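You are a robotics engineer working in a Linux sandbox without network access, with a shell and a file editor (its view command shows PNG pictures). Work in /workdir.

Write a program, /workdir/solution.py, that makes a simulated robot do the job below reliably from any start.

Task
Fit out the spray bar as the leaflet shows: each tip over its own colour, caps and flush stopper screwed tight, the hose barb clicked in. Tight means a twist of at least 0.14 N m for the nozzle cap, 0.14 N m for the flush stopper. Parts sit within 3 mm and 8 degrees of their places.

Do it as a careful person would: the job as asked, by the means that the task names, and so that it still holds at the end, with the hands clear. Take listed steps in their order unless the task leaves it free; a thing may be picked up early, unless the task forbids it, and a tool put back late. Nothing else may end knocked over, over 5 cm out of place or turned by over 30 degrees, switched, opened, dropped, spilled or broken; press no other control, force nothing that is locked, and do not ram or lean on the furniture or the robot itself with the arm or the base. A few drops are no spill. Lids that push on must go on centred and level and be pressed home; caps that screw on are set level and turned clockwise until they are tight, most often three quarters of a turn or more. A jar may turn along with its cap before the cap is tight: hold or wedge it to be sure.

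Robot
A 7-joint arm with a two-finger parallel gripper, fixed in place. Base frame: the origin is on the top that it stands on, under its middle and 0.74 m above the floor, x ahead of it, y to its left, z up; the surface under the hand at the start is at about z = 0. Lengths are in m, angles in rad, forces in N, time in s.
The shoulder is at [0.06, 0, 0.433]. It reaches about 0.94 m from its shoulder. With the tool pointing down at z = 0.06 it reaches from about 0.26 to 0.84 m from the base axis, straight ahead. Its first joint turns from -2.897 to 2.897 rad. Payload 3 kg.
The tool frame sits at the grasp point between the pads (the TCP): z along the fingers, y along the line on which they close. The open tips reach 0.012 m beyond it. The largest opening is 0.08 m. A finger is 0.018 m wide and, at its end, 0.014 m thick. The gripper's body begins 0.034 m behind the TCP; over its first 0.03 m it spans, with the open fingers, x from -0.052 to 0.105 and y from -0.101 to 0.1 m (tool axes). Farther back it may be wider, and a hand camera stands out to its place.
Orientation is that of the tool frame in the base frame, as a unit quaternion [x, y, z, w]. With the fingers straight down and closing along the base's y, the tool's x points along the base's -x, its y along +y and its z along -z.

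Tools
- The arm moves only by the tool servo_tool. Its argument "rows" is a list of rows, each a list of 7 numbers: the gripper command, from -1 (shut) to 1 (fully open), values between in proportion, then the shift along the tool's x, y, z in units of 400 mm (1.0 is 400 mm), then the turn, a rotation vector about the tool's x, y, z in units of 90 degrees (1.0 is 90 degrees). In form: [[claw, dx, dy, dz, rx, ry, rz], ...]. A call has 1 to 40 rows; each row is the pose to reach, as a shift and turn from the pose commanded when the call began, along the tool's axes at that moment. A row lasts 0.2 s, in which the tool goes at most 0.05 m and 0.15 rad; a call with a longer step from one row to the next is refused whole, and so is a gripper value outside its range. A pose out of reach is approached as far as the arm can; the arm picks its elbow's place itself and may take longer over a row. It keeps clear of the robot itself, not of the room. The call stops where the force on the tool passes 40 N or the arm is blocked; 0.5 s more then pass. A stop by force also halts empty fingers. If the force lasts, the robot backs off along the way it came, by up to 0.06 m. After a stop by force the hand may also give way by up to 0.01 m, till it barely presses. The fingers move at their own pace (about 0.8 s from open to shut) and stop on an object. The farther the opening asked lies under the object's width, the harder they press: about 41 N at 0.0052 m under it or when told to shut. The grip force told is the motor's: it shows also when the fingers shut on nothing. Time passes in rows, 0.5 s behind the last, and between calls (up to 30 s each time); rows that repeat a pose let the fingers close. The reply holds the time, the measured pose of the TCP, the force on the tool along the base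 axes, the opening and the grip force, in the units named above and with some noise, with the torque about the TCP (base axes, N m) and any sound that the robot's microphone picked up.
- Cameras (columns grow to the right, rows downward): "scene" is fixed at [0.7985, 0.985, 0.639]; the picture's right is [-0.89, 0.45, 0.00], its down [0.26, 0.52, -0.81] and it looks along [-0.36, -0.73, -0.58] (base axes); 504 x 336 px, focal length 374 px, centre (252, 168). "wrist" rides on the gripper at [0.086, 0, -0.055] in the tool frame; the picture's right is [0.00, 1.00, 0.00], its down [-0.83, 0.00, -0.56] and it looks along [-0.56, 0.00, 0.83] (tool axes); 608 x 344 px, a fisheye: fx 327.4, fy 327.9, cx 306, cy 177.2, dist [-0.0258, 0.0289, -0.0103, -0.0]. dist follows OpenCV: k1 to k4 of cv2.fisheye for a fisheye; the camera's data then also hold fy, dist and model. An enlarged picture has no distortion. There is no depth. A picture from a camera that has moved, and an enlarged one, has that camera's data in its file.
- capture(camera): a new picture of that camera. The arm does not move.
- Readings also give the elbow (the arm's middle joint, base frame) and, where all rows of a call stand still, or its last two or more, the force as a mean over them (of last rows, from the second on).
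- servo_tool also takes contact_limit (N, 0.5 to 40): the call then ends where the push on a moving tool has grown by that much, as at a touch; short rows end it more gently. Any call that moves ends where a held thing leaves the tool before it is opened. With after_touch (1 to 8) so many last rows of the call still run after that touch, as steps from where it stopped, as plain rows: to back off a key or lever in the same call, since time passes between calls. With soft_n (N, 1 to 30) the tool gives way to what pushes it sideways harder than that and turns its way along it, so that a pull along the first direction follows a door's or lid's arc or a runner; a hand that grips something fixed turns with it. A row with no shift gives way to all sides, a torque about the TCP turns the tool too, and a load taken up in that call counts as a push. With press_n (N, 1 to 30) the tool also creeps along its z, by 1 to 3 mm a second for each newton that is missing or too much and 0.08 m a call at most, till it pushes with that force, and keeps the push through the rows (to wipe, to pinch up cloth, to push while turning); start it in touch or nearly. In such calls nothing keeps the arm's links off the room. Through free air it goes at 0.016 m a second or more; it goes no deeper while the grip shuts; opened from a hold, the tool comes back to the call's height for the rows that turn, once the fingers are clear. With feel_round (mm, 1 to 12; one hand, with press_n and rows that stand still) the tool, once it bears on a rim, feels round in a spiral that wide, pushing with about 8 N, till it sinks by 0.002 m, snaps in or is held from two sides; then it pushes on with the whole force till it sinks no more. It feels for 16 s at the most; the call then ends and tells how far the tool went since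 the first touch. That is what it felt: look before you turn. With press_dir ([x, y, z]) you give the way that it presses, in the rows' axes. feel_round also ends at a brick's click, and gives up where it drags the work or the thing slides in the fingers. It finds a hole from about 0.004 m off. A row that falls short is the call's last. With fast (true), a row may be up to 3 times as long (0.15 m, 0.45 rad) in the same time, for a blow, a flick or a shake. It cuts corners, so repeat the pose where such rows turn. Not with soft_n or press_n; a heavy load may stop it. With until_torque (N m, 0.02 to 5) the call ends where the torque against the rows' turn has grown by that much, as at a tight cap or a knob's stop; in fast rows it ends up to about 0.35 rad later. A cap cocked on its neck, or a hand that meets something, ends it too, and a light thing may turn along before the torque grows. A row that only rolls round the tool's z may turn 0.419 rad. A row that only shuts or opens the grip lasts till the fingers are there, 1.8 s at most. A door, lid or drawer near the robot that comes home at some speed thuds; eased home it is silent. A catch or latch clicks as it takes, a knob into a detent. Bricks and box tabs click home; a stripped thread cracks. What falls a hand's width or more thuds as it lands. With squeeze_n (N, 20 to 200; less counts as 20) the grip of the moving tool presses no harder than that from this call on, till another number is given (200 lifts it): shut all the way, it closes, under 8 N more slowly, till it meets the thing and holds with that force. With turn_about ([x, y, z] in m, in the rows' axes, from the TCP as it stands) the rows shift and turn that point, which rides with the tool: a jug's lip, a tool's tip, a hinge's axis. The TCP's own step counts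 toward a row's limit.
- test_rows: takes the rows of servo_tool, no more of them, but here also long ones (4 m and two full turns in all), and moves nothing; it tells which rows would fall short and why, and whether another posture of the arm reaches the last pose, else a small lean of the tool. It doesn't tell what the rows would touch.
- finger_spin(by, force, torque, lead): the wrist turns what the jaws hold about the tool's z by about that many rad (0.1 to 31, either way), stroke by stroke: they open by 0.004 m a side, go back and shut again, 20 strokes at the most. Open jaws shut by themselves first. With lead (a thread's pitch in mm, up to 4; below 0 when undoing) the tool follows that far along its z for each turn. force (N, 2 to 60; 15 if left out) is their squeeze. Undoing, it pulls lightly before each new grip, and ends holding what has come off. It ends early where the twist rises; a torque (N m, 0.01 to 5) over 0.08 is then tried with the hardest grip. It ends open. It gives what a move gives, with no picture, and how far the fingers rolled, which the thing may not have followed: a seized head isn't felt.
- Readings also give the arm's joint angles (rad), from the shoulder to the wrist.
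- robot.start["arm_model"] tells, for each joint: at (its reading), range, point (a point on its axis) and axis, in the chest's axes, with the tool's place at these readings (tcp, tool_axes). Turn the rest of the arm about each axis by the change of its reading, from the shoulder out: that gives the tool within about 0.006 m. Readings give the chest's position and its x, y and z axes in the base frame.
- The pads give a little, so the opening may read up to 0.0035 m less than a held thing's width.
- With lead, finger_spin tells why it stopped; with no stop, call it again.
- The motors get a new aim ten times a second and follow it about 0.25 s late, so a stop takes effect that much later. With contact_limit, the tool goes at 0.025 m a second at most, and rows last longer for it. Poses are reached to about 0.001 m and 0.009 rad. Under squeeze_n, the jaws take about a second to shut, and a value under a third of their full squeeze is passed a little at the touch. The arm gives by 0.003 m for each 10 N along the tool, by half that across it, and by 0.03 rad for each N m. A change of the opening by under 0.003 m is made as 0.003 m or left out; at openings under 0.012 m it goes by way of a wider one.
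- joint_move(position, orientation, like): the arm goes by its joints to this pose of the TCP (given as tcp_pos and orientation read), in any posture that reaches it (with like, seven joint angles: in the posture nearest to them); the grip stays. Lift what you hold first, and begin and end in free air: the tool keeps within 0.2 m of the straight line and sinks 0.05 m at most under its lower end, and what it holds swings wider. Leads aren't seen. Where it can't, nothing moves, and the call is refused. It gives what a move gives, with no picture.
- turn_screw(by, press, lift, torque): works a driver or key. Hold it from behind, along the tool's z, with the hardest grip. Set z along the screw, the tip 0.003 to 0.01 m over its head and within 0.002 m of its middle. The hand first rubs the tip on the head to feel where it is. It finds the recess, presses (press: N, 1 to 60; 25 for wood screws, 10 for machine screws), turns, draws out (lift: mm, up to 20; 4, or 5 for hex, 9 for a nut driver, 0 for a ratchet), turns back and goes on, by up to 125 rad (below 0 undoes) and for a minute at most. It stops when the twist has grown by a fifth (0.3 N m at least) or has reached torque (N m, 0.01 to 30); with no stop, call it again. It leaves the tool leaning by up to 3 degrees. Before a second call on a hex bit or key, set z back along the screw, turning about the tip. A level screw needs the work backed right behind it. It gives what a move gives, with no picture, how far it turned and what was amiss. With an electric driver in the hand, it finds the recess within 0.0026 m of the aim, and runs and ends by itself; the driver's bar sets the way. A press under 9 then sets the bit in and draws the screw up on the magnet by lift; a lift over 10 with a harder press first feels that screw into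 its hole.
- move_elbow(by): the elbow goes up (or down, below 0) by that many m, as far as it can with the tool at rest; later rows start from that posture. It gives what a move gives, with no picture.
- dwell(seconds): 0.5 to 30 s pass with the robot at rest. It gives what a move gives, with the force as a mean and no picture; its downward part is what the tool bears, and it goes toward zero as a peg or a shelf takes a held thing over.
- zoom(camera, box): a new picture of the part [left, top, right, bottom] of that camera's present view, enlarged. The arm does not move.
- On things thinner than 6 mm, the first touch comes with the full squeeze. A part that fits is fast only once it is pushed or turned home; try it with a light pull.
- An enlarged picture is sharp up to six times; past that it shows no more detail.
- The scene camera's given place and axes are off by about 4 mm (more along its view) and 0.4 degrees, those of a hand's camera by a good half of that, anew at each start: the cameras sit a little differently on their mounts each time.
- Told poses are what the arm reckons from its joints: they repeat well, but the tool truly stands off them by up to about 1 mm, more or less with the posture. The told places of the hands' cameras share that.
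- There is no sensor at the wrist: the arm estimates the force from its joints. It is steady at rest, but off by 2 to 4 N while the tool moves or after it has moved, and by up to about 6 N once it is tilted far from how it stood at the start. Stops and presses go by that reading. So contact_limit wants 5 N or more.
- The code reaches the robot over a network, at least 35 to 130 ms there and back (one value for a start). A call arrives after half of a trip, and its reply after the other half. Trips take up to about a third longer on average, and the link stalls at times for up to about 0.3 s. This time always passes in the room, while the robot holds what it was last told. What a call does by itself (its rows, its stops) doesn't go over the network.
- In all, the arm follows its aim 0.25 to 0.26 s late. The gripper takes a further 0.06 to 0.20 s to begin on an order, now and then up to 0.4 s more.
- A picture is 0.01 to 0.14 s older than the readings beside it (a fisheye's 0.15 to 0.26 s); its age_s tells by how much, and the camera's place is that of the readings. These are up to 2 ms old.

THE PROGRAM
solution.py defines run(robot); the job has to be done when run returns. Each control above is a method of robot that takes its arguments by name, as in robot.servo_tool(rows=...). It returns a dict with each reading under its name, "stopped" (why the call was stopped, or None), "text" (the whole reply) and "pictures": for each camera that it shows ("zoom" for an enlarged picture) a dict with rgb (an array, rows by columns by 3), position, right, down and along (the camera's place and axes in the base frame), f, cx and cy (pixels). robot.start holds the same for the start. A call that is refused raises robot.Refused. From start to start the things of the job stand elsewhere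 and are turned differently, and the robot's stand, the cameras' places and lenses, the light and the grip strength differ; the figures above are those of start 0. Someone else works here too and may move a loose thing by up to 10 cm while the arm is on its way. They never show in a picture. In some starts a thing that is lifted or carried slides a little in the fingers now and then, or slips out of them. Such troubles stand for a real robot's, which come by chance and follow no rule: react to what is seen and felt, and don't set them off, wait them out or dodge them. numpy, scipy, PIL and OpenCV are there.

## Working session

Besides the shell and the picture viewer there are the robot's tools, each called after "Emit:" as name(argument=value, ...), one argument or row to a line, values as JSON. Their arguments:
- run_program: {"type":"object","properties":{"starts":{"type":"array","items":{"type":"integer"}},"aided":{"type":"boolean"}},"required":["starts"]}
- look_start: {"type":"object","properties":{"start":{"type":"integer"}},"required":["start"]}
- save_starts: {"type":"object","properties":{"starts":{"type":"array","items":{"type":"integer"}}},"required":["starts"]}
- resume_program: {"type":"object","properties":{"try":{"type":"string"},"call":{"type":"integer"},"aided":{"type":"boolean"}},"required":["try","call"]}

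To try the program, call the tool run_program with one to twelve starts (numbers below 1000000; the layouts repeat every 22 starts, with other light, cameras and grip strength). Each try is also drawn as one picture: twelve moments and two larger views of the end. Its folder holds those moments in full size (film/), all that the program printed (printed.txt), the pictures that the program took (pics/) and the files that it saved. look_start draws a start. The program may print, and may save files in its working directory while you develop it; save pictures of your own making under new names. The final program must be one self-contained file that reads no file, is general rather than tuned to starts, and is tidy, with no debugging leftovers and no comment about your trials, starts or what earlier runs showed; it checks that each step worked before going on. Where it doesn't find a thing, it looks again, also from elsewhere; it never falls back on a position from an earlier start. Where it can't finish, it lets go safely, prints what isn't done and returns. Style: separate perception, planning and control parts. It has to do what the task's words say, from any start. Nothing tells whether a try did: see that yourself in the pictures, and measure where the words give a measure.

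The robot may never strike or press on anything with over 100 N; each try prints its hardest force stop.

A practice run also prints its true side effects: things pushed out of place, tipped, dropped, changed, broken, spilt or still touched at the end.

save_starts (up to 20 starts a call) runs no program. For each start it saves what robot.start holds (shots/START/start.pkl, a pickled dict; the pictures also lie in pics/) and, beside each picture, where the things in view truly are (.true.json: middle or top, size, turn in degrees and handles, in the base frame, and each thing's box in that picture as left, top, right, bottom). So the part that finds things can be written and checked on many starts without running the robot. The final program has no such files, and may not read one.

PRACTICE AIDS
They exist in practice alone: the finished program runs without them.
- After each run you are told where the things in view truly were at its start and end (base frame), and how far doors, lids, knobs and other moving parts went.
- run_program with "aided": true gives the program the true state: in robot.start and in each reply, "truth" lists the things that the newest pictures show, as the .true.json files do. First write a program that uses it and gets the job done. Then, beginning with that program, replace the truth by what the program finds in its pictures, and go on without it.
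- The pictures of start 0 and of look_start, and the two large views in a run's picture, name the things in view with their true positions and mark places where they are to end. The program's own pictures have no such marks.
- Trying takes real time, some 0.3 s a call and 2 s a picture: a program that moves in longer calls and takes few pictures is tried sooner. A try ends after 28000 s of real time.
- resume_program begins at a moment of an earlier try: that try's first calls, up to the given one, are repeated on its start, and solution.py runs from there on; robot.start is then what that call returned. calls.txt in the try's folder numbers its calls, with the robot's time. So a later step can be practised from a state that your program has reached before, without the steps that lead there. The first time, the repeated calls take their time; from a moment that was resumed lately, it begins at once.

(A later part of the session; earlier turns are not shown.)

```bash
cd /workdir && cat src/a_head.py src/b_shapes.py
```

```text
"""Fit out the spray bar: strainers, seals, tips, caps, hose barb, flush stopper.

The file has four parts: shapes (what the parts and the hand look like), perception
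(finding things in pictures), planning (postures, grasps and free paths) and control
(moving the arm and doing the steps of the leaflet).
"""
import contextlib
import itertools
import time
from dataclasses import dataclass
from functools import cached_property

import cv2
import numpy as np
from scipy import ndimage
from scipy.optimize import least_squares
from scipy.sparse.csgraph import dijkstra
from scipy.spatial import ConvexHull, cKDTree
from scipy.spatial.transform import Rotation

MM = 0.001
UP = np.array([0.0, 0.0, 1.0])


def unit(v):
    v = np.asarray(v, float)
    return v / np.maximum(np.linalg.norm(v, axis=-1, keepdims=True), 1e-12)


def turn(rotvec):
    return Rotation.from_rotvec(rotvec).as_matrix()


def rotvec_of(matrix):
    return Rotation.from_matrix(matrix).as_rotvec()


def wrap(angle):
    return (angle + np.pi) % (2 * np.pi) - np.pi


def heading(v):
    return float(np.arctan2(v[1], v[0]))


def flat(angle):
    return np.array([np.cos(angle), np.sin(angle), 0.0])


def angle_between(a, b):
    return float(np.arccos(np.clip(unit(a) @ unit(b), -1, 1)))


@dataclass(frozen=True, eq=False)
class Pose:
    """A rigid frame: place p and axes R (as columns)."""
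    p: np.ndarray
    R: np.ndarray

    def __matmul__(self, other):
        return Pose(self.p + self.R @ other.p, self.R @ other.R)

    def inverse(self):
        return Pose(-self.R.T @ self.p, self.R.T)

    def apply(self, points):
        return np.asarray(points, float) @ self.R.T + self.p

    def local(self, points):
        return (np.asarray(points, float) - self.p) @ self.R

    def shifted(self, shift):
        return Pose(self.p + np.asarray(shift, float), self.R)

    def turned(self, rotvec, about=None):
        about = self.p if about is None else about
        spin = turn(rotvec)
        return Pose(about + spin @ (self.p - about), spin @ self.R)

    def towards(self, other, share):
        spin = turn(share * rotvec_of(other.R @ self.R.T))
        return Pose(self.p + share * (other.p - self.p), spin @ self.R)

    def gap_to(self, other):
        return (float(np.linalg.norm(other.p - self.p)),
                float(np.linalg.norm(rotvec_of(other.R @ self.R.T))))

    @property
    def axis(self):
        return self.R[:, 2]


def line(start, goal, pace):
    """Poses that lead straight to the goal in steps of at most pace."""
    distance, angle = start.gap_to(goal)
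    count = int(max(distance / pace, angle / 0.12)) + 1
    return [start.towards(goal, k / count) for k in range(1, count + 1)]


def tool_axes(yaw, pitch=0.0):
    """Fingers down. yaw leads from the camera to the fingers; pitch > 0 lowers the camera."""
    return turn(yaw * UP) @ turn([0.0, -pitch, 0.0]) @ np.diag([-1.0, 1.0, -1.0])


def tool_pose(reading):
    return Pose(np.array(reading["tcp_pos"]), Rotation.from_quat(reading["orientation"]).as_matrix())


# ---------------------------------------------------------------------------- shapes

class Piece:
    """A convex lump of one colour; corners are given in mm."""

    def __init__(self, corners, paint):
        hull = ConvexHull(np.asarray(corners, float) * MM)
        self.points = hull.points[hull.vertices]
        self.planes = np.unique(np.round(hull.equations, 6), axis=0)
        self.paint = paint

    def entry(self, origin, rays):
        """How far along each ray the piece begins; infinite where the ray misses it."""
        slope = rays @ self.planes[:, :3].T
        far = -(self.planes[:, :3] @ origin + self.planes[:, 3]) / np.where(slope == 0, 1e-12, slope)
        enter = np.where(slope < 0, far, 0).max(1)
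        leave = np.where(slope >= 0, far, np.inf).min(1)
        return np.where(enter < leave, enter, np.inf)


def ring(radius, height, count=40):
    angle = np.arange(count) * 2 * np.pi / count
    return np.stack([radius * np.cos(angle), radius * np.sin(angle), np.full(count, height)], 1)


def lathe(paint, *profile):
    return Piece(np.vstack([ring(radius, height) for radius, height in profile]), paint)


def corners(x, y, z):
    return np.array([[a, b, c] for a in x for b in y for c in z], float)


def slab(paint, x, y, z, rounding):
    inner = corners(*[(low + rounding, high - rounding) for low, high in (x, y, z)])
    ball = rounding * unit([p for p in corners(*[(-1, 0, 1)] * 3) if p.any()])
    return Piece((inner[:, None] + ball).reshape(-1, 3), paint)


@dataclass(frozen=True)
class Hold:
    """Where the pads may take a part to fit it (mm, along its axis from its lower end)."""
    span: tuple              # the stretch that the pads touch
    width: float
    lowest: float            # the fingers stay above this place
    across: tuple = None     # the line on which the pads close and its leeway (degrees); None: any


@dataclass(frozen=True, eq=False)
class Kind:
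    """A sort of part. Its frame lies in its lower end, with z along its axis."""
    name: str
    paint: str
    pieces: tuple
    rests: tuple             # tilt and spin (degrees) in which it lies still
    holds: tuple
    heights: tuple           # of its lower end over the table (mm): where the port begins to guide it, set on, home
    winged: bool = False

    @cached_property
    def points(self):
        return np.vstack([piece.points for piece in self.pieces])

    @cached_property
    def centre(self):
        return UP * self.points[:, 2].max() / 2

    @cached_property
    def size(self):
        return float(np.linalg.norm(self.points - self.centre, axis=1).max())

    def resting(self, place, R):
        """The pose with these axes whose middle is over the place and whose lowest point is level with it."""
        middle = R @ self.centre
        return Pose(np.asarray(place) - [middle[0], middle[1], (self.points @ R[2]).min()], R)


def tip_kind(paint):
    return Kind(f"{paint} tip", paint,
                (lathe(paint, (8.5, 0), (8.5, 2.2)), lathe(paint, (6.2, 2.2), (6.2, 13.8), (5.1, 15)),
                 lathe(None, (3.2, 14.9), (3.2, 15.1))),
                ((0, 0), (101, 0), (180, 0)), (Hold((7, 13.8), 12.4, lowest=5.5),), (85, 82, 82))


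STRAINER = Kind("strainer", "blue",
                (lathe("blue", (3.9, 0), (5.6, 1.7), (5.6, 3.2)), lathe(None, (5.75, 3.2), (5.75, 22.2)),
                 lathe("blue", (8.45, 22.2), (8.45, 25.1)), lathe("blue", (4, 25.1), (4, 32), (3.2, 33)),
                 lathe(None, (2.8, 32.9), (2.8, 33.1))),
                ((0, 0), (82, 0)), (Hold((26, 32), 8, lowest=25.8), Hold((22.2, 25.1), 17, lowest=20)), (70, 54, 54))
SEAL = Kind("seal", "black", (lathe("black", (8.5, 0), (8.5, 2.9)),), ((0, 0),), (Hold((0, 2.9), 17, lowest=-3),), (85.8, 79, 79))
TIPS = {paint: tip_kind(paint) for paint in ("yellow", "purple", "green", "orange")}
CAP = Kind("cap", "red",
           (lathe("red", (14.9, 0), (14.9, 19.2), (14.1, 20)), slab("red", (-21.8, 21.8), (-2.5, 2.5), (3, 19), 1.2)),
           ((0, 0), (180, 0), (90, 37), (90, 0), (90, -37)),
           (Hold((7, 19), 30, lowest=6, across=(90, 40)), Hold((7, 18), 43.6, lowest=6, across=(0, 16))), (74.5, 72, 68), winged=True)
BARB = Kind("hose barb", "white",
            (lathe("white", (4, 0), (5, 1), (5, 14)), lathe("white", (8.5, 13.8), (9, 14.3), (9, 23.2), (8.1, 24)),
             lathe("white", (4.3, 24), (4.3, 29)),
             *(lathe("white", (5.4, z), (4.25, z + 17 / 3)) for z in 29 + 17 / 3 * np.arange(3))),
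            ((90, 0), (0, 0)), (Hold((14.5, 23), 18, lowest=9), Hold((29, 41), 10.5, lowest=25)), (58.5, 49, 48))
STOPPER = Kind("flush stopper", "brass",
               (lathe("brass", (5, 0), (5.85, 0.9), (5.85, 9)), lathe("brass", (10, 9), (10, 13)),
                slab("brass", (-15, 15), (-3, 3), (13, 28), 2)),
               ((114, 0), (0, 0)), (Hold((15, 26), 30, lowest=8, across=(0, 0)),), (61, 59, 53), winged=True)
KINDS = (STRAINER, SEAL, *TIPS.values(), CAP, BARB, STOPPER)

# How the upright hand takes a part to drive it home (mm): the TCP's height over its lower end, and the opening.
UPRIGHT_HOLDS = {CAP: (18, 56), STOPPER: (27, 44), BARB: (38, 26)}
PITCH = 2 * MM


@dataclass(eq=False)
class Thing:
    kind: Kind
    pose: Pose
    match: float = 1.0       # how well the pictures bore it out, from 0 to 1

    @property
    def middle(self):
        return self.pose.apply(self.kind.centre)

    @property
    def floor(self):
        return float(self.pose.apply(self.kind.points)[:, 2].min())

    @property
    def standing(self):
        return self.pose.axis[2] > 0.9

    @property
    def perched(self):
        """Whether it sits on a peg or a port, with free air round its lower end."""
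        return self.floor > 0.009

    @property
    def solids(self):
        return [(piece, self.pose) for piece in self.kind.pieces]


@dataclass(frozen=True)
class Port:
    """An opening on top of the bar (mm): its place along the bar, its rim's height, its bore."""
    name: str
    along: float
    top: float
    bore: float


NOZZLES = (Port("first nozzle", -90, 76, 6), Port("middle nozzle", 0, 76, 6), Port("third nozzle", 90, 76, 6))
FLUSH, INLET = Port("FLUSH", -168, 62, 6.1), Port("IN", 168, 62, 5)
PORTS = (FLUSH, *NOZZLES, INLET)
CHAMFER = 0.6
KNOB = np.array([0, 31.5, 32.5]) * MM


def rod(axis, middle, radius, ends):
    """A round lump that lies along one of the frame's axes."""
    points = np.vstack([ring(radius * 1.02, end, 12) @ turn(np.pi / 12 * UP) for end in ends])
    return Piece(np.roll(points, axis + 1, axis=1) + middle, None)


def block(x, y, z):
    return Piece(corners(x, y, z), None)


# The bar's frame lies on the table under the middle nozzle, x towards IN, y towards the knobs.
BAR = ([rod(0, (0, 0, 32.5), 11, (-195, 195))]
       + [rod(0, (0, 0, 32.5), 12.5, ends) for ends in ((-203, -190), (190, 203))]
       + [block((p.along - 14, p.along + 14), (-16, 16), (16.5, 52)) for p in NOZZLES]
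       + [block((p.along - 13, p.along + 13), (-15.5, 15.5), (17.5, 49)) for p in (FLUSH, INLET)]
       + [rod(2, (p.along, 0, 0), 11.5, (48, p.top)) for p in PORTS]
       + [rod(1, (p.along, 0, 32.5), radius, ends) for p in NOZZLES for radius, ends in ((7.5, (15, 26)), (12.5, (25, 38)))]
       + [block((x - 9, x + 9), (-17.5, 17.5), (0, 49)) for x in (-130, 130)]
       + [block((x - 9, x + 9), (-36, 36), (0, 6)) for x in (-130, 130)])

PLATE = 5 * MM


@dataclass(frozen=True)
class Rack:
    """A plate with pegs and sockets, screwed to the table square to the bar (mm, in the bar's axes)."""
    place: tuple
    size: tuple
    studs: tuple             # x, y, radius and height of each, from the plate's middle

    @cached_property
    def pieces(self):
        return (block(*((-side / 2, side / 2) for side in self.size), (0, PLATE / MM)),
                *(rod(2, (x, y, 0), radius, (PLATE / MM, top)) for x, y, radius, top in self.studs))


RACKS = (Rack((320, -10), (140, 110), tuple((x, *stud) for x in (-50, 0, 50) for stud in ((31, 5.5, 15), (31, 3.6, 20), (-30, 9.1, 16)))),
         Rack((-334.5, -49.5), (175, 49), tuple((x, 0, *stud) for x in (-67.5, -22.5, 22.5, 67.5) for stud in ((5.8, 11), (3.6, 16)))),
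         Rack((0, -115), (102, 46), ((-26, 0, 9.2, 13), (26, 0, 8.4, 19))))

# The leaflet's frame lies under the middle of its lower edge, y towards the reader.
LEAFLET_WIDTH, LEAFLET_SLOPE = 0.42, np.array([0, -0.187, 0.265])
LEAFLET = Piece(np.vstack([corners((-212, 212), (2, -195), (0,)), corners((-212, 212), (-185, -195), (267,))]), None)

# What stands behind the leaflet is not looked at, so the arm stays out of there. In the bar's frame.
BEYOND = (block((-900, 900), (-900, -360), (0, 200)), block((-900, 900), (-900, -560), (0, 1200)))

# One finger in the tool's axes, from its pad's face outwards.
FINGER = Piece(np.vstack([corners((-9.2, 9.2), (0, 14), (10, -5)), corners((-6.5, 6.5), (0, 13.5), (12.5,)),
                          corners((-10.5, 10.5), (3, 26.5), (-24, -40))]), None)
# Three straight edges of a finger's dark pad, by their ends: at the tip, on the outside and at the rear.
PAD_EDGES = np.array([[(7.08, 2.5, 11.11), (7.08, 7, 11.11)], [(8.75, 9.45, 6), (8.75, 9.45, -3.5)], [(-8.92, 6, -5.22), (-8.92, 1.5, -5.22)]]) * MM
HAND = (block((-20, 20), (-102, 101), (-60, -34)), block((-31, 31), (-102, 101), (-108, -60)),
        block((-52, -29), (-17, 17), (-81, -45)),
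        Piece([(x, y, z) for x, z in ((96, -47), (109, -67), (72, -63), (85, -83), (30, -86), (30, -98)) for y in (-13, 13)], None))


def fingers(tool, gap):
    return [(FINGER, tool @ Pose(R @ [0, gap / 2, 0], R)) for R in (np.eye(3), np.diag([-1.0, -1.0, 1.0]))]


# The robot's stand in the base frame, and the berth that the hand has to give its body.
STAND = [(piece, Pose(np.zeros(3), np.eye(3))) for piece in (
    block((-200, 157), (-137, 227), (64, 107)), rod(2, (0, 0, 0), 125, (0, 240)),
    rod(2, (60, 0, 0), 70, (240, 500)), rod(2, (-150, 170, 0), 40, (100, 1200)))]
BERTH = (rod(2, (60, 0, 0), 98, (100, 500)), Pose(np.zeros(3), np.eye(3)))
```

```bash
cd /workdir && cat src/h_job.py
```

```text
class Fitter:
    """Does the leaflet's steps, and checks each of them."""

    def __init__(self, robot):
        self.scout = Scout(robot)
        self.arm, self.site = self.scout.arm, self.scout.site
        self.load, self.lay = None, None     # the held part in the tool's frame, and as it lay before

    def steps(self):
        for kinds in ([STRAINER] * 3, [SEAL] * 3, [TIPS[self.site.bar.paints[port]] for port in NOZZLES], [CAP] * 3):
            yield from zip(kinds, NOZZLES)
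        yield from ((BARB, INLET), (STOPPER, FLUSH))

    def do(self, kind, port):
        thing = None
        for _ in range(8):
            try:
                thing = thing or self.bring(kind, port)
                if kind is BARB:
                    thing = self.press_home(thing, port)
                elif kind.winged:
                    thing = self.screw_down(thing, port)
                self.site.fitted.append(thing)
                return
            except Setback as setback:
                print(f"{kind.name}, {port.name}: {setback}")
                self.empty_hand()
                thing = thing and self.check_seat(thing, port)
        raise DeadEnd(f"the {kind.name} doesn't go onto the {port.name}")

    def bring(self, kind, port):
        """Fetches a part and sets it on its port. One that lies awkwardly is first laid into the open."""
        seat = self.site.seat(kind, port)
        for _ in range(3):
            thing = self.scout.find(kind)
            planner = self.scout.planner(thing)
            grasps = planner.transfers(thing, seat)
            if grasp := next(grasps, None):
                self.pick(thing, itertools.chain([grasp], grasps))
                if thing := self.check_seat(self.put(seat, port), port):
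                    return thing
                self.scout.scan(seat.p)
                raise Setback("it doesn't sit right")
            self.pick(thing, planner.grasps(thing, itertools.chain(grasp_poses(thing), pinch_poses(thing))))
            self.lay_down()
        raise Setback("it can't be taken so that it fits")

    def pick(self, thing, grasps):
        grasp = self.scout.go(grasps)
        view, others = self.scout.snap(thing.middle, 0.04), self.site.around(thing)
        now = thing
        if visible_share(view, thing, others) > 0.4:
            now = fit([view], thing, (1 * MM, 1 * MM, 0.2 * MM, 0.01, 0.01, 0.03), others=others, reach=2 * MM)
            if now.match < 0.4 or np.linalg.norm(now.middle - thing.middle) > 3 * MM:
                raise Setback("it isn't where it was")
        poses = [pose.shifted(now.middle - thing.middle) for pose in grasp.poses]
        sink = 2.5 * MM if thing.kind is SEAL and not thing.perched else 0
        if self.arm.feel_along(poses[:-1] + [poses[-1].shifted(-sink * UP)]) > sink + 2.5 * MM:
            self.site.misses.append(poses[-1])
            self.leave(poses)
            raise Setback("the fingers met something")
        self.arm.grip(20 if thing.kind is SEAL else 200)
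        if not -4.5 * MM < self.arm.gap - grasp.note < 2 * MM:
            self.site.misses.append(poses[-1])
            self.arm.open(grasp.gap)
            self.leave(poses)
            raise Setback("the fingers missed it")
        self.site.forget(thing)
        tool = self.arm.pose
        self.load, self.lay = in_hand(now, tool.shifted(tool.R[:, 1] * tool.local(poses[-1].p)[1])), thing
        self.leave(poses)
        self.look_in_hand()

    def leave(self, poses):
        """Goes back out along the poses, from the stretch that the hand has got to."""
        here = self.arm.pose.p
        detours = [np.linalg.norm(a.p - here) + np.linalg.norm(b.p - here) - a.gap_to(b)[0] for a, b in zip(poses, poses[1:])]
        for pose in poses[np.argmin(detours)::-1]:
            if self.arm.move(pose):
                self.arm.move(pose)

    def look_in_hand(self):
        if not self.arm.holding:
            raise Setback("it slipped out of the fingers")
        view = self.scout.snap(self.arm.pose.apply(self.load.middle), 1.5 * self.load.kind.size + 4 * MM)
        load = fit_in_hand(view, self.load, [])
        if load.match > 0.55:
            self.load = load

    def put(self, seat, port):
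        """Sets the held part on the port and lets go. Returns it as it should now sit."""
        kind = self.load.kind
        way = self.scout.go(self.scout.planner().placings(self.load, self.arm.gap, seat), self.load)
        for nudge in np.array([(0, 0), (1.2, 0), (-1.2, 0), (0, 1.2), (0, -1.2), (2.4, 0), (-2.4, 0)]) * MM:
            self.look_in_hand()
            way = next(self.scout.planner().placings(self.load, self.arm.gap, way.note, step=360), None)
            if way is None:
                raise Setback("it has shifted in the fingers")
            side = way.poses[0].R[:, 1]
            hover, goal = (pose.shifted(nudge[0] * np.cross(side, UP) + nudge[1] * side) for pose in way.poses)
            beyond = 0.5 * MM + (kind.heights[1] - kind.heights[2]) * MM
            self.arm.feel_along([hover, goal.shifted(-beyond * UP)], self.clearance(kind, port) + beyond, 9)
            if self.arm.pose.apply(self.load.pose.p)[2] < self.site.bar.level + kind.heights[0] * MM:
                thing = Thing(kind, Pose(seat.p, way.note.R))
                self.release(way.gap, hover)
                return thing
            self.arm.move(hover)
        raise Setback("it doesn't go in")

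    def clearance(self, kind, port):
        """How far over its seat a part is still clear of the port and of what is on it."""
        mouth = self.site.bar.mouth(port)
        tops = [thing.pose.apply(thing.kind.points)[:, 2].max() for thing in self.site.fitted
                if np.linalg.norm((thing.middle - mouth)[:2]) < 0.01]
        return max([mouth[2], *tops]) - self.site.seat(kind, port).p[2] + 3 * MM

    def release(self, gap, hover):
        self.arm.open(gap)
        self.load = None
        self.arm.move(hover, 0.01)

    def lay_down(self):
        """Lays the held part on bare table, as it lay before."""
        kind, planner = self.load.kind, self.scout.planner()
        places = free_places(self.site, self.scout.surveys, self.arm.pose.p)[:30:3]
        ways = (way for place in places for way in itertools.islice(
            planner.placings(self.load, self.arm.gap, kind.resting(place, self.lay.pose.R)), 2))
        way = self.scout.go(ways, self.load)
        self.arm.feel_along([way.poses[0], way.poses[-1].shifted(-0.5 * MM * UP)])
        self.release(way.gap, way.poses[0])
        self.site.note(Thing(kind, way.note))

    def empty_hand(self):
        """After a setback: lays down what is still held, or looks for what has slipped out."""
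        if self.load and self.arm.holding:
            with contextlib.suppress(Setback):
                self.lay_down()
        if self.load:
            self.load = None
            with contextlib.suppress(Setback):
                self.scout.scan(self.arm.pose.p)

    def check_seat(self, thing, port):
        """The part as it is seen to sit on its port, or None. In doubt, it is looked at from another side."""
        views = [self.scout.snap(thing.middle, 0.035)]
        while not (seated := sits_right(views[-1], thing, self.site)) and len(views) < 4:
            with self.site.also(thing):
                if thing.kind is SEAL and len(views) % 2:
                    self.pat_down(thing)
                views.append(self.scout.look_at(thing.middle, 0.16, 40, 0.035, views))
        return seated

    def pat_down(self, seal):
        """Presses a seal that hangs askew down round the strainer's stem."""
        top = seal.pose.p + (2 * SEAL.centre[2] + FINGER.points[:, 2].max() + 1.5 * MM) * UP
        way = self.scout.go(self.scout.planner().sift(
            [Way([Pose(top + 0.03 * UP, R), Pose(top, R)], 11 * MM, 0) for R in map(tool_axes, np.radians(np.arange(0, 360, 30)))], least=0))
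        self.arm.feel_along([way.poses[0], way.poses[-1].shifted(-2.5 * MM * UP)], 0.012)
        self.arm.move(way.poses[0])

    def take_from_above(self, thing):
        """Lowers the upright, open hand round a part on its port. Returns the way that it came."""
        height, opening = UPRIGHT_HOLDS[thing.kind]
        yaws = heading(thing.pose.R[:, 0]) + np.radians(np.arange(0, 360, 180 if thing.kind.winged else 30))
        poses = [Pose(thing.pose.p + height * MM * UP, tool_axes(yaw)) for yaw in yaws]
        with self.site.also(thing):
            way = self.scout.go(self.scout.planner().sift([Way([pose.shifted(0.045 * UP), pose], opening * MM, 0) for pose in poses]))
        if self.arm.feel_along(way.poses) > 2 * MM:
            self.leave(way.poses)
            raise Setback("the fingers met something")
        return way

    def screw_down(self, thing, port):
        """Turns a cap or the stopper clockwise, half a turn at a time, till it is tight."""
        way = self.take_from_above(thing)
        home = self.site.seat(thing.kind, port, home=True)
        pose, turned, tight = way.poses[-1], 0.0, False
        while not tight and turned < 9 * np.pi:
            while self.arm.posture[6] > -0.9:
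                self.arm.servo([[0, 0, 0, 0, 0, -angle] for angle in np.linspace(0, np.pi, 10)[1:]])
                pose = pose.turned(np.pi * UP)
            self.arm.move(pose)
            self.arm.grip()
            angle, tight = self.twist(press=turned == 0)
            turned += angle
            self.arm.open(way.gap)
            sunk = min(thing.pose.p[2] - home.p[2], PITCH * turned / (2 * np.pi))
            pose = Pose(way.poses[-1].p - sunk * UP, pose.turned(-angle * UP).R)
        self.arm.move(pose.shifted(0.045 * UP))
        if not tight or not (thing := self.check_seat(Thing(thing.kind, Pose(home.p, turn(-turned * UP) @ thing.pose.R)), port)):
            raise Setback("it doesn't screw down")
        return thing

    def twist(self, press):
        """Turns what the fingers hold by half a turn. Returns the angle turned and whether it has come tight.

        It is tight when the torque ends a turn, and ends the next one again at once.
        """
        turned, last_stop = 0.0, None
        while turned < np.pi - 0.05 or last_stop is not None:
            before, rest = self.arm.pose.R, np.pi - turned if last_stop is None else 0.6
            angles = np.linspace(0, rest, int(rest / (0.2 if last_stop is None else 0.05)) + 2)[1:]
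            stopped = self.arm.servo([[0, 0, angle / (2 * np.pi) * PITCH, 0, 0, angle] for angle in angles], until_torque=0.35,
                                     **({"press_n": 5} if press else {}))
            turned += (-rotvec_of(self.arm.pose.R @ before.T)[2] + 1) % (2 * np.pi) - 1
            if stopped and "torque" not in stopped:
                break
            if stopped and last_stop is not None:
                return last_stop, True
            last_stop = turned if stopped else None
        return turned, False

    def press_home(self, thing, port):
        """Pushes the barb straight down till it clicks and withstands a light pull."""
        way = self.take_from_above(thing)
        self.arm.grip()
        for force in (30, 34, 38):
            self.arm.move(way.poses[-1].shifted(-0.02 * UP), 0.8 * MM, contact_limit=force)
            clicked = self.arm.heard
            self.arm.move(way.poses[-1].shifted(-MM * UP), 2 * MM)
            if clicked := clicked or self.arm.move(way.poses[-1].shifted(6 * MM * UP), 0.7 * MM, contact_limit=8):
                break
        self.release(way.gap, way.poses[0])
        if not clicked or not (thing := self.check_seat(Thing(BARB, self.site.seat(BARB, port, home=True)), port)):
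            raise Setback("it doesn't click home")
        return thing

    def stand_clear(self):
        if self.load and self.arm.holding:
            with contextlib.suppress(Setback):
                self.lay_down()
        self.arm.move(self.arm.pose.shifted(max(0.17 - self.arm.pose.p[2], 0) * UP), contact_limit=15)


def run(robot):
    fitter, undone = Fitter(robot), ["all steps"]
    try:
        fitter.scout.explore()
        steps = list(fitter.steps())
        undone = [f"{kind.name} ({port.name})" for kind, port in steps]
        for kind, port in steps:
            fitter.do(kind, port)
            del undone[0]
    except (Setback, DeadEnd, robot.Refused) as trouble:
        print(f"Giving up: {trouble}")
    fitter.stand_clear()
    print(f"Not done: {', '.join(undone)}" if undone else "The spray bar is fitted out.")
```

```bash
cd /workdir && cat src/g_arm.py
```

```text
# ---------------------------------------------------------------------------- control

class Setback(Exception):
    """A step went wrong, but another look and another try may mend it."""


class DeadEnd(Exception):
    """The job can't go on."""


class Arm:
    """Moves the arm and the fingers, and keeps the newest reading."""

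    SHORT = "the arm fell short"

    def __init__(self, robot):
        self.robot, self.reading = robot, robot.start
        self.kinematics = Kinematics(robot.start)
        self.claw = 1.0
        self.offsets = np.zeros(7)               # how far the joints truly stand off their readings
        self._aim = tool_pose(robot.start)

    @property
    def error(self):
        return self.kinematics.errors([self.posture], self.offsets)[0]

    @property
    def pose(self):
        return self.error @ tool_pose(self.reading)

    @property
    def aim(self):
        """The pose last commanded, from which rows are reckoned."""
        return self.error @ self._aim

    @property
    def posture(self):
        return np.array(self.reading["joint angles"])

    @property
    def gap(self):
        return self.reading["finger_gap"]

    @property
    def holding(self):
        return self.claw == -1 and self.gap > 2 * MM

    @property
    def heard(self):
        return "heard:" in self.reading["text"]

    def _take(self, reading, aim):
        self.reading = reading
        distance, angle = aim.gap_to(tool_pose(reading))
        self._aim = aim if distance < 1.4 * MM and angle < 0.016 and not reading["stopped"] else tool_pose(reading)
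        return reading["stopped"] or (self.SHORT if distance > 8 * MM or angle > 0.06 else None)

    def _rows(self, steps):
        return [[self.claw, *row] for row in (np.asarray(steps, float) / np.repeat([0.4, np.pi / 2], 3)).tolist()]

    def _steps(self, poses):
        back = self.aim.inverse()
        return [[*step.p, *rotvec_of(step.R)] for step in (back @ pose for pose in poses)]

    def servo(self, steps, **options):
        """Runs rows of a shift (m) and a turn (rad) in the tool's axes; tells why they stopped short, if they did."""
        aim = self._aim @ Pose(np.array(steps[-1][:3], float), turn(steps[-1][3:]))
        return self._take(self.robot.servo_tool(rows=self._rows(steps), **options), aim)

    def follow(self, poses, **options):
        for first in range(0, len(poses), 40):
            if stopped := self.servo(self._steps(poses[first:first + 40]), **options):
                return stopped
        return None

    def can_follow(self, poses):
        return not poses or "fall short" not in self.robot.test_rows(rows=self._rows(self._steps(poses)))["text"]

    def move(self, goal, pace=0.012, **options):
        """Goes straight to the pose, by pace metres in a row."""
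        return self.follow(line(self.aim, goal, pace), **options)

    def feel_along(self, poses, slow=0.008, force=7):
        """Goes through the poses, the last slow metres creeping, and stops at a touch. Tells how far short it stayed."""
        goal, way = poses[-1], poses[-1].p - poses[-2].p
        near = goal.shifted(-min(slow, np.linalg.norm(way)) * unit(way))
        stops = [self.aim, *poses[:-1], near]
        stopped = self.follow([pose for a, b in zip(stops, stops[1:]) for pose in line(a, b, 5 * MM) + [b]], contact_limit=force)
        if not stopped:
            self._aim = tool_pose(self.reading)      # so that the last rows make up for what the arm lags behind
            stopped = self.follow([near, near, *line(near, goal, 1.5 * MM)], contact_limit=force)
        return goal.gap_to(self.pose)[0] if stopped else 0.0

    def open(self, gap):
        claw = float(np.clip(gap / 0.04 - 1, -0.99, 1))
        if abs(claw - self.claw) > 0.03 or self.claw == -1:
            self.claw = claw
            self.servo([np.zeros(6)])

    def grip(self, squeeze=200):
        self.claw = -1.0
        self.servo([np.zeros(6)], squeeze_n=squeeze)

    def swing(self, posture):
        """Goes to the posture along the straight line of the joints."""
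        p, R = (x[0] for x in self.kinematics.forward(posture)[:2])
        try:
            return self._take(self.robot.joint_move(position=p.tolist(), orientation=Rotation.from_matrix(R).as_quat().tolist(),
                                                    like=posture.tolist()), Pose(p, R))
        except self.robot.Refused:
            postures = np.linspace(self.posture, posture, int(np.abs(posture - self.posture).sum() / 0.035) + 2)[1:]
            poses = [Pose(p, R) for p, R in zip(*self.kinematics.forward(postures)[:2])]
            return next(filter(None, (self.follow(poses[k:k + 20]) for k in range(0, len(poses), 20))), None)


class Scout:
    """Takes the hand about the room, takes pictures, and keeps the site up to date."""

    def __init__(self, robot):
        self.robot, self.arm, self.eye, self.site = robot, Arm(robot), Eye(robot.start), Site()
        self.surveys = []

    def planner(self, without=None):
        return Planner(self.arm.kinematics, room_of(self.site, without), self.arm.posture, self.site.misses)

    def go(self, ways, load=None):
        """Takes the hand to the beginning of the first of the ways that it can get to, and returns that way."""
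        for way in itertools.islice(ways, 6):
            route = self.planner().route(way.posture, self.arm.gap if load else way.gap, load)
            if route is None:
                continue
            if not load:
                self.arm.open(way.gap)
            stopped = next(filter(None, map(self.arm.swing, route)), None)
            if not stopped and self.arm.can_follow(way.poses[1:]):
                return way
            if stopped not in (None, Arm.SHORT):
                raise Setback(f"stopped on the way: {stopped}")
        raise Setback("no free way leads there")

    def picture(self, box):
        time.sleep(0.3)
        return View(self.robot.zoom(camera="wrist", box=box)["pictures"]["zoom"], self.arm.pose, self.arm.gap, self.eye)

    def snap(self, target, half):
        return self.picture(self.eye.box(self.arm.pose, target, half))

    def look_at(self, target, distance, tilt, half, unlike=(), **options):
        """A view of what lies within half of the target, from another side than the views in unlike."""
        rays = [target - view.camera.p for view in unlike]
        gap = 0.08 if half > 0.1 or options.get("aside") else self.arm.gap
        self.go(self.planner().viewpoints(self.eye, target, distance, tilt, gap, rays, **options))
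        return self.snap(target, half)

    def explore(self):
        """Finds the bar, the leaflet and the parts, and learns where the camera truly sits."""
        self.arm.move(self.arm.pose.shifted(max(0.42 - self.arm.pose.p[2], 0) * UP), 0.03)
        overviews = self.find_bar()
        self.surveys = [self.survey(along, -0.02, 0.46) for along in (0, 0.28, -0.26)]
        self.site.leaflet = find_leaflet(overviews + self.surveys, self.site.bar) or self.site.leaflet
        self.gauge_ports(overviews + self.surveys)
        self.read_knobs()
        self.site.racks = {rack: pose for rack in RACKS if (pose := find_rack(self.surveys, self.site.bar, rack))}
        for view in self.surveys:
            self.site.take_in(view)

    def find_bar(self):
        views, (width, height) = [], self.eye.frame.tolist()
        for azimuth in np.radians((0, 50, -50, 100, -100)):
            R = tool_axes(azimuth + np.pi, -angle_between(self.eye.told.axis, UP))
            self.go(self.planner().sift([Way([Pose(0.45 * flat(azimuth) + 0.62 * UP - R @ self.eye.told.p, R)], 0.01, 0)]))
            views += [self.picture([left, 0, left + height, height]) for left in (0, width - height)]
            self.eye.learn_table(views)
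            bar = find_bar(views)
            leaflet = bar and find_leaflet(views, bar)
            if leaflet:
                break
        if bar is None:
            raise DeadEnd("the spray bar can't be found")
        self.site.bar, self.site.leaflet = bar, leaflet
        return views

    def survey(self, along, across, distance, unlike=()):
        """A wide view from above of a place in the bar's frame."""
        return self.look_at(self.site.bar.pose.apply([along, across, 0]), distance, 15 * bool(unlike), distance, unlike, leeway=15)

    def gauge_ports(self, wide_views):
        """Calibrates on the pads, and on the empty bores seen from all sides, at several distances and all over the picture."""
        site, views, sightings = self.site, [], []
        plan = zip(itertools.cycle((NOZZLES[1], NOZZLES[0], FLUSH, NOZZLES[1], NOZZLES[2], INLET)), itertools.cycle((0.22, 0.17, 0.15, 0.15, 0.24)),
                   itertools.cycle(((0, (0,)), (20, (0,)), (-20, (0,)), (15, (90, -90)))))
        for port, distance, (aside, rolls) in itertools.islice(plan, 24):
            earlier = views[-2:] + [s.view for s in sightings if s.port is port]
            try:
                views.append(self.look_at(site.bar.mouth(port), distance, 30, 0.03, earlier, aside=aside, rolls=rolls, leeway=10))
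            except Setback:
                continue
            place = find_bore(views[-1], site.bar, port, 15 * MM if len(sightings) < 3 else 5 * MM)
            if place is None:
                continue
            sightings.append(Sighting(port, views[-1], self.arm.posture, place))
            marks = [mark for view in wide_views for mark in find_pads(view)] if len(sightings) > 6 else []
            self.eye.mount, offsets, site.bar, misfit = calibrate(self.eye, self.arm.kinematics, site.bar, sightings, marks)
            if len(sightings) > 5 and misfit.max() > MM:
                del sightings[misfit.argmax()]
            elif len(sightings) >= 16:
                break
        if len(sightings) < 7:
            raise DeadEnd("the bar's ports can't be made out")
        self.eye.mount, self.arm.offsets, site.bar, _ = calibrate(self.eye, self.arm.kinematics, site.bar, sightings, marks)

    def read_knobs(self):
        bar = self.site.bar
        for port in NOZZLES:
            knob = bar.pose.apply(KNOB + [port.along * MM, 0, 0])
            bar.paints[port] = read_knob(self.surveys, bar, port) or read_knob([self.look_at(knob, 0.2, 10, 0.04)], bar, port)
            if bar.paints[port] is None:
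                raise DeadEnd(f"the colour of the {port.name} can't be told")

    def scan(self, place):
        self.site.take_in(self.look_at(place * [1, 1, 0], 0.36, 0, 0.36, leeway=15))

    def find(self, kind):
        """A loose part of the kind, seen closely from two sides. Looks further and further afield for it."""
        refuted = []
        stations = ((along, across) for across in (0.14, -0.13, 0.01, 0.3) for along in (0, 0.22, -0.22, 0.44, -0.44))
        for _ in range(40):
            guesses = [thing for thing in self.site.loose
                       if thing.kind is kind and sum(np.linalg.norm(thing.middle - place) < 0.012 for place in refuted) < 2]
            if guesses:
                guess = max(guesses, key=lambda thing: thing.match)
                if thing := self.examine(guess):
                    return thing
                refuted.append(guess.middle)
                self.scan(guess.middle)
            elif station := next(stations, None):
                with contextlib.suppress(Setback):
                    self.site.take_in(self.survey(*station, 0.34))
            else:
                break
        raise DeadEnd(f"no {kind.name} can be found")

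    def examine(self, guess):
        """The part that lies about where the guess does, or None."""
        site, kind, views, thing = self.site, guess.kind, [], guess
        site.forget(guess)
        while len(views) < 2 or (len(views) < 3 and thing.match < 0.7):
            views.append(self.look_at(thing.middle, 0.17, 25, 0.06, views))
            place = thing.middle * [1, 1, 0] + np.clip(thing.floor, site.bar.level, None) * UP
            thing = identify(views, kind, place, site.fixtures, 0.02 if len(views) == 1 else 0.012)
            if thing is None or thing.match < 0.4:
                return None
        for view in views:
            site.take_in(view)
        if thing.match < 0.58:
            return None
        drop = min(thing.floor - site.floors(thing.middle, kind.size), key=abs)
        if abs(drop) < 2.4 * MM:
            settled = Thing(kind, thing.pose.shifted(-drop * UP))
            thing = Thing(kind, fit(views, settled, (MM, MM, 0.03 * MM, 0.003, 0.003, 0.05), others=site.fixtures, reach=1.5 * MM).pose, thing.match)
        site.loose = [other for other in site.loose if np.linalg.norm(other.middle - thing.middle) > kind.size] + [thing]
        return thing
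```

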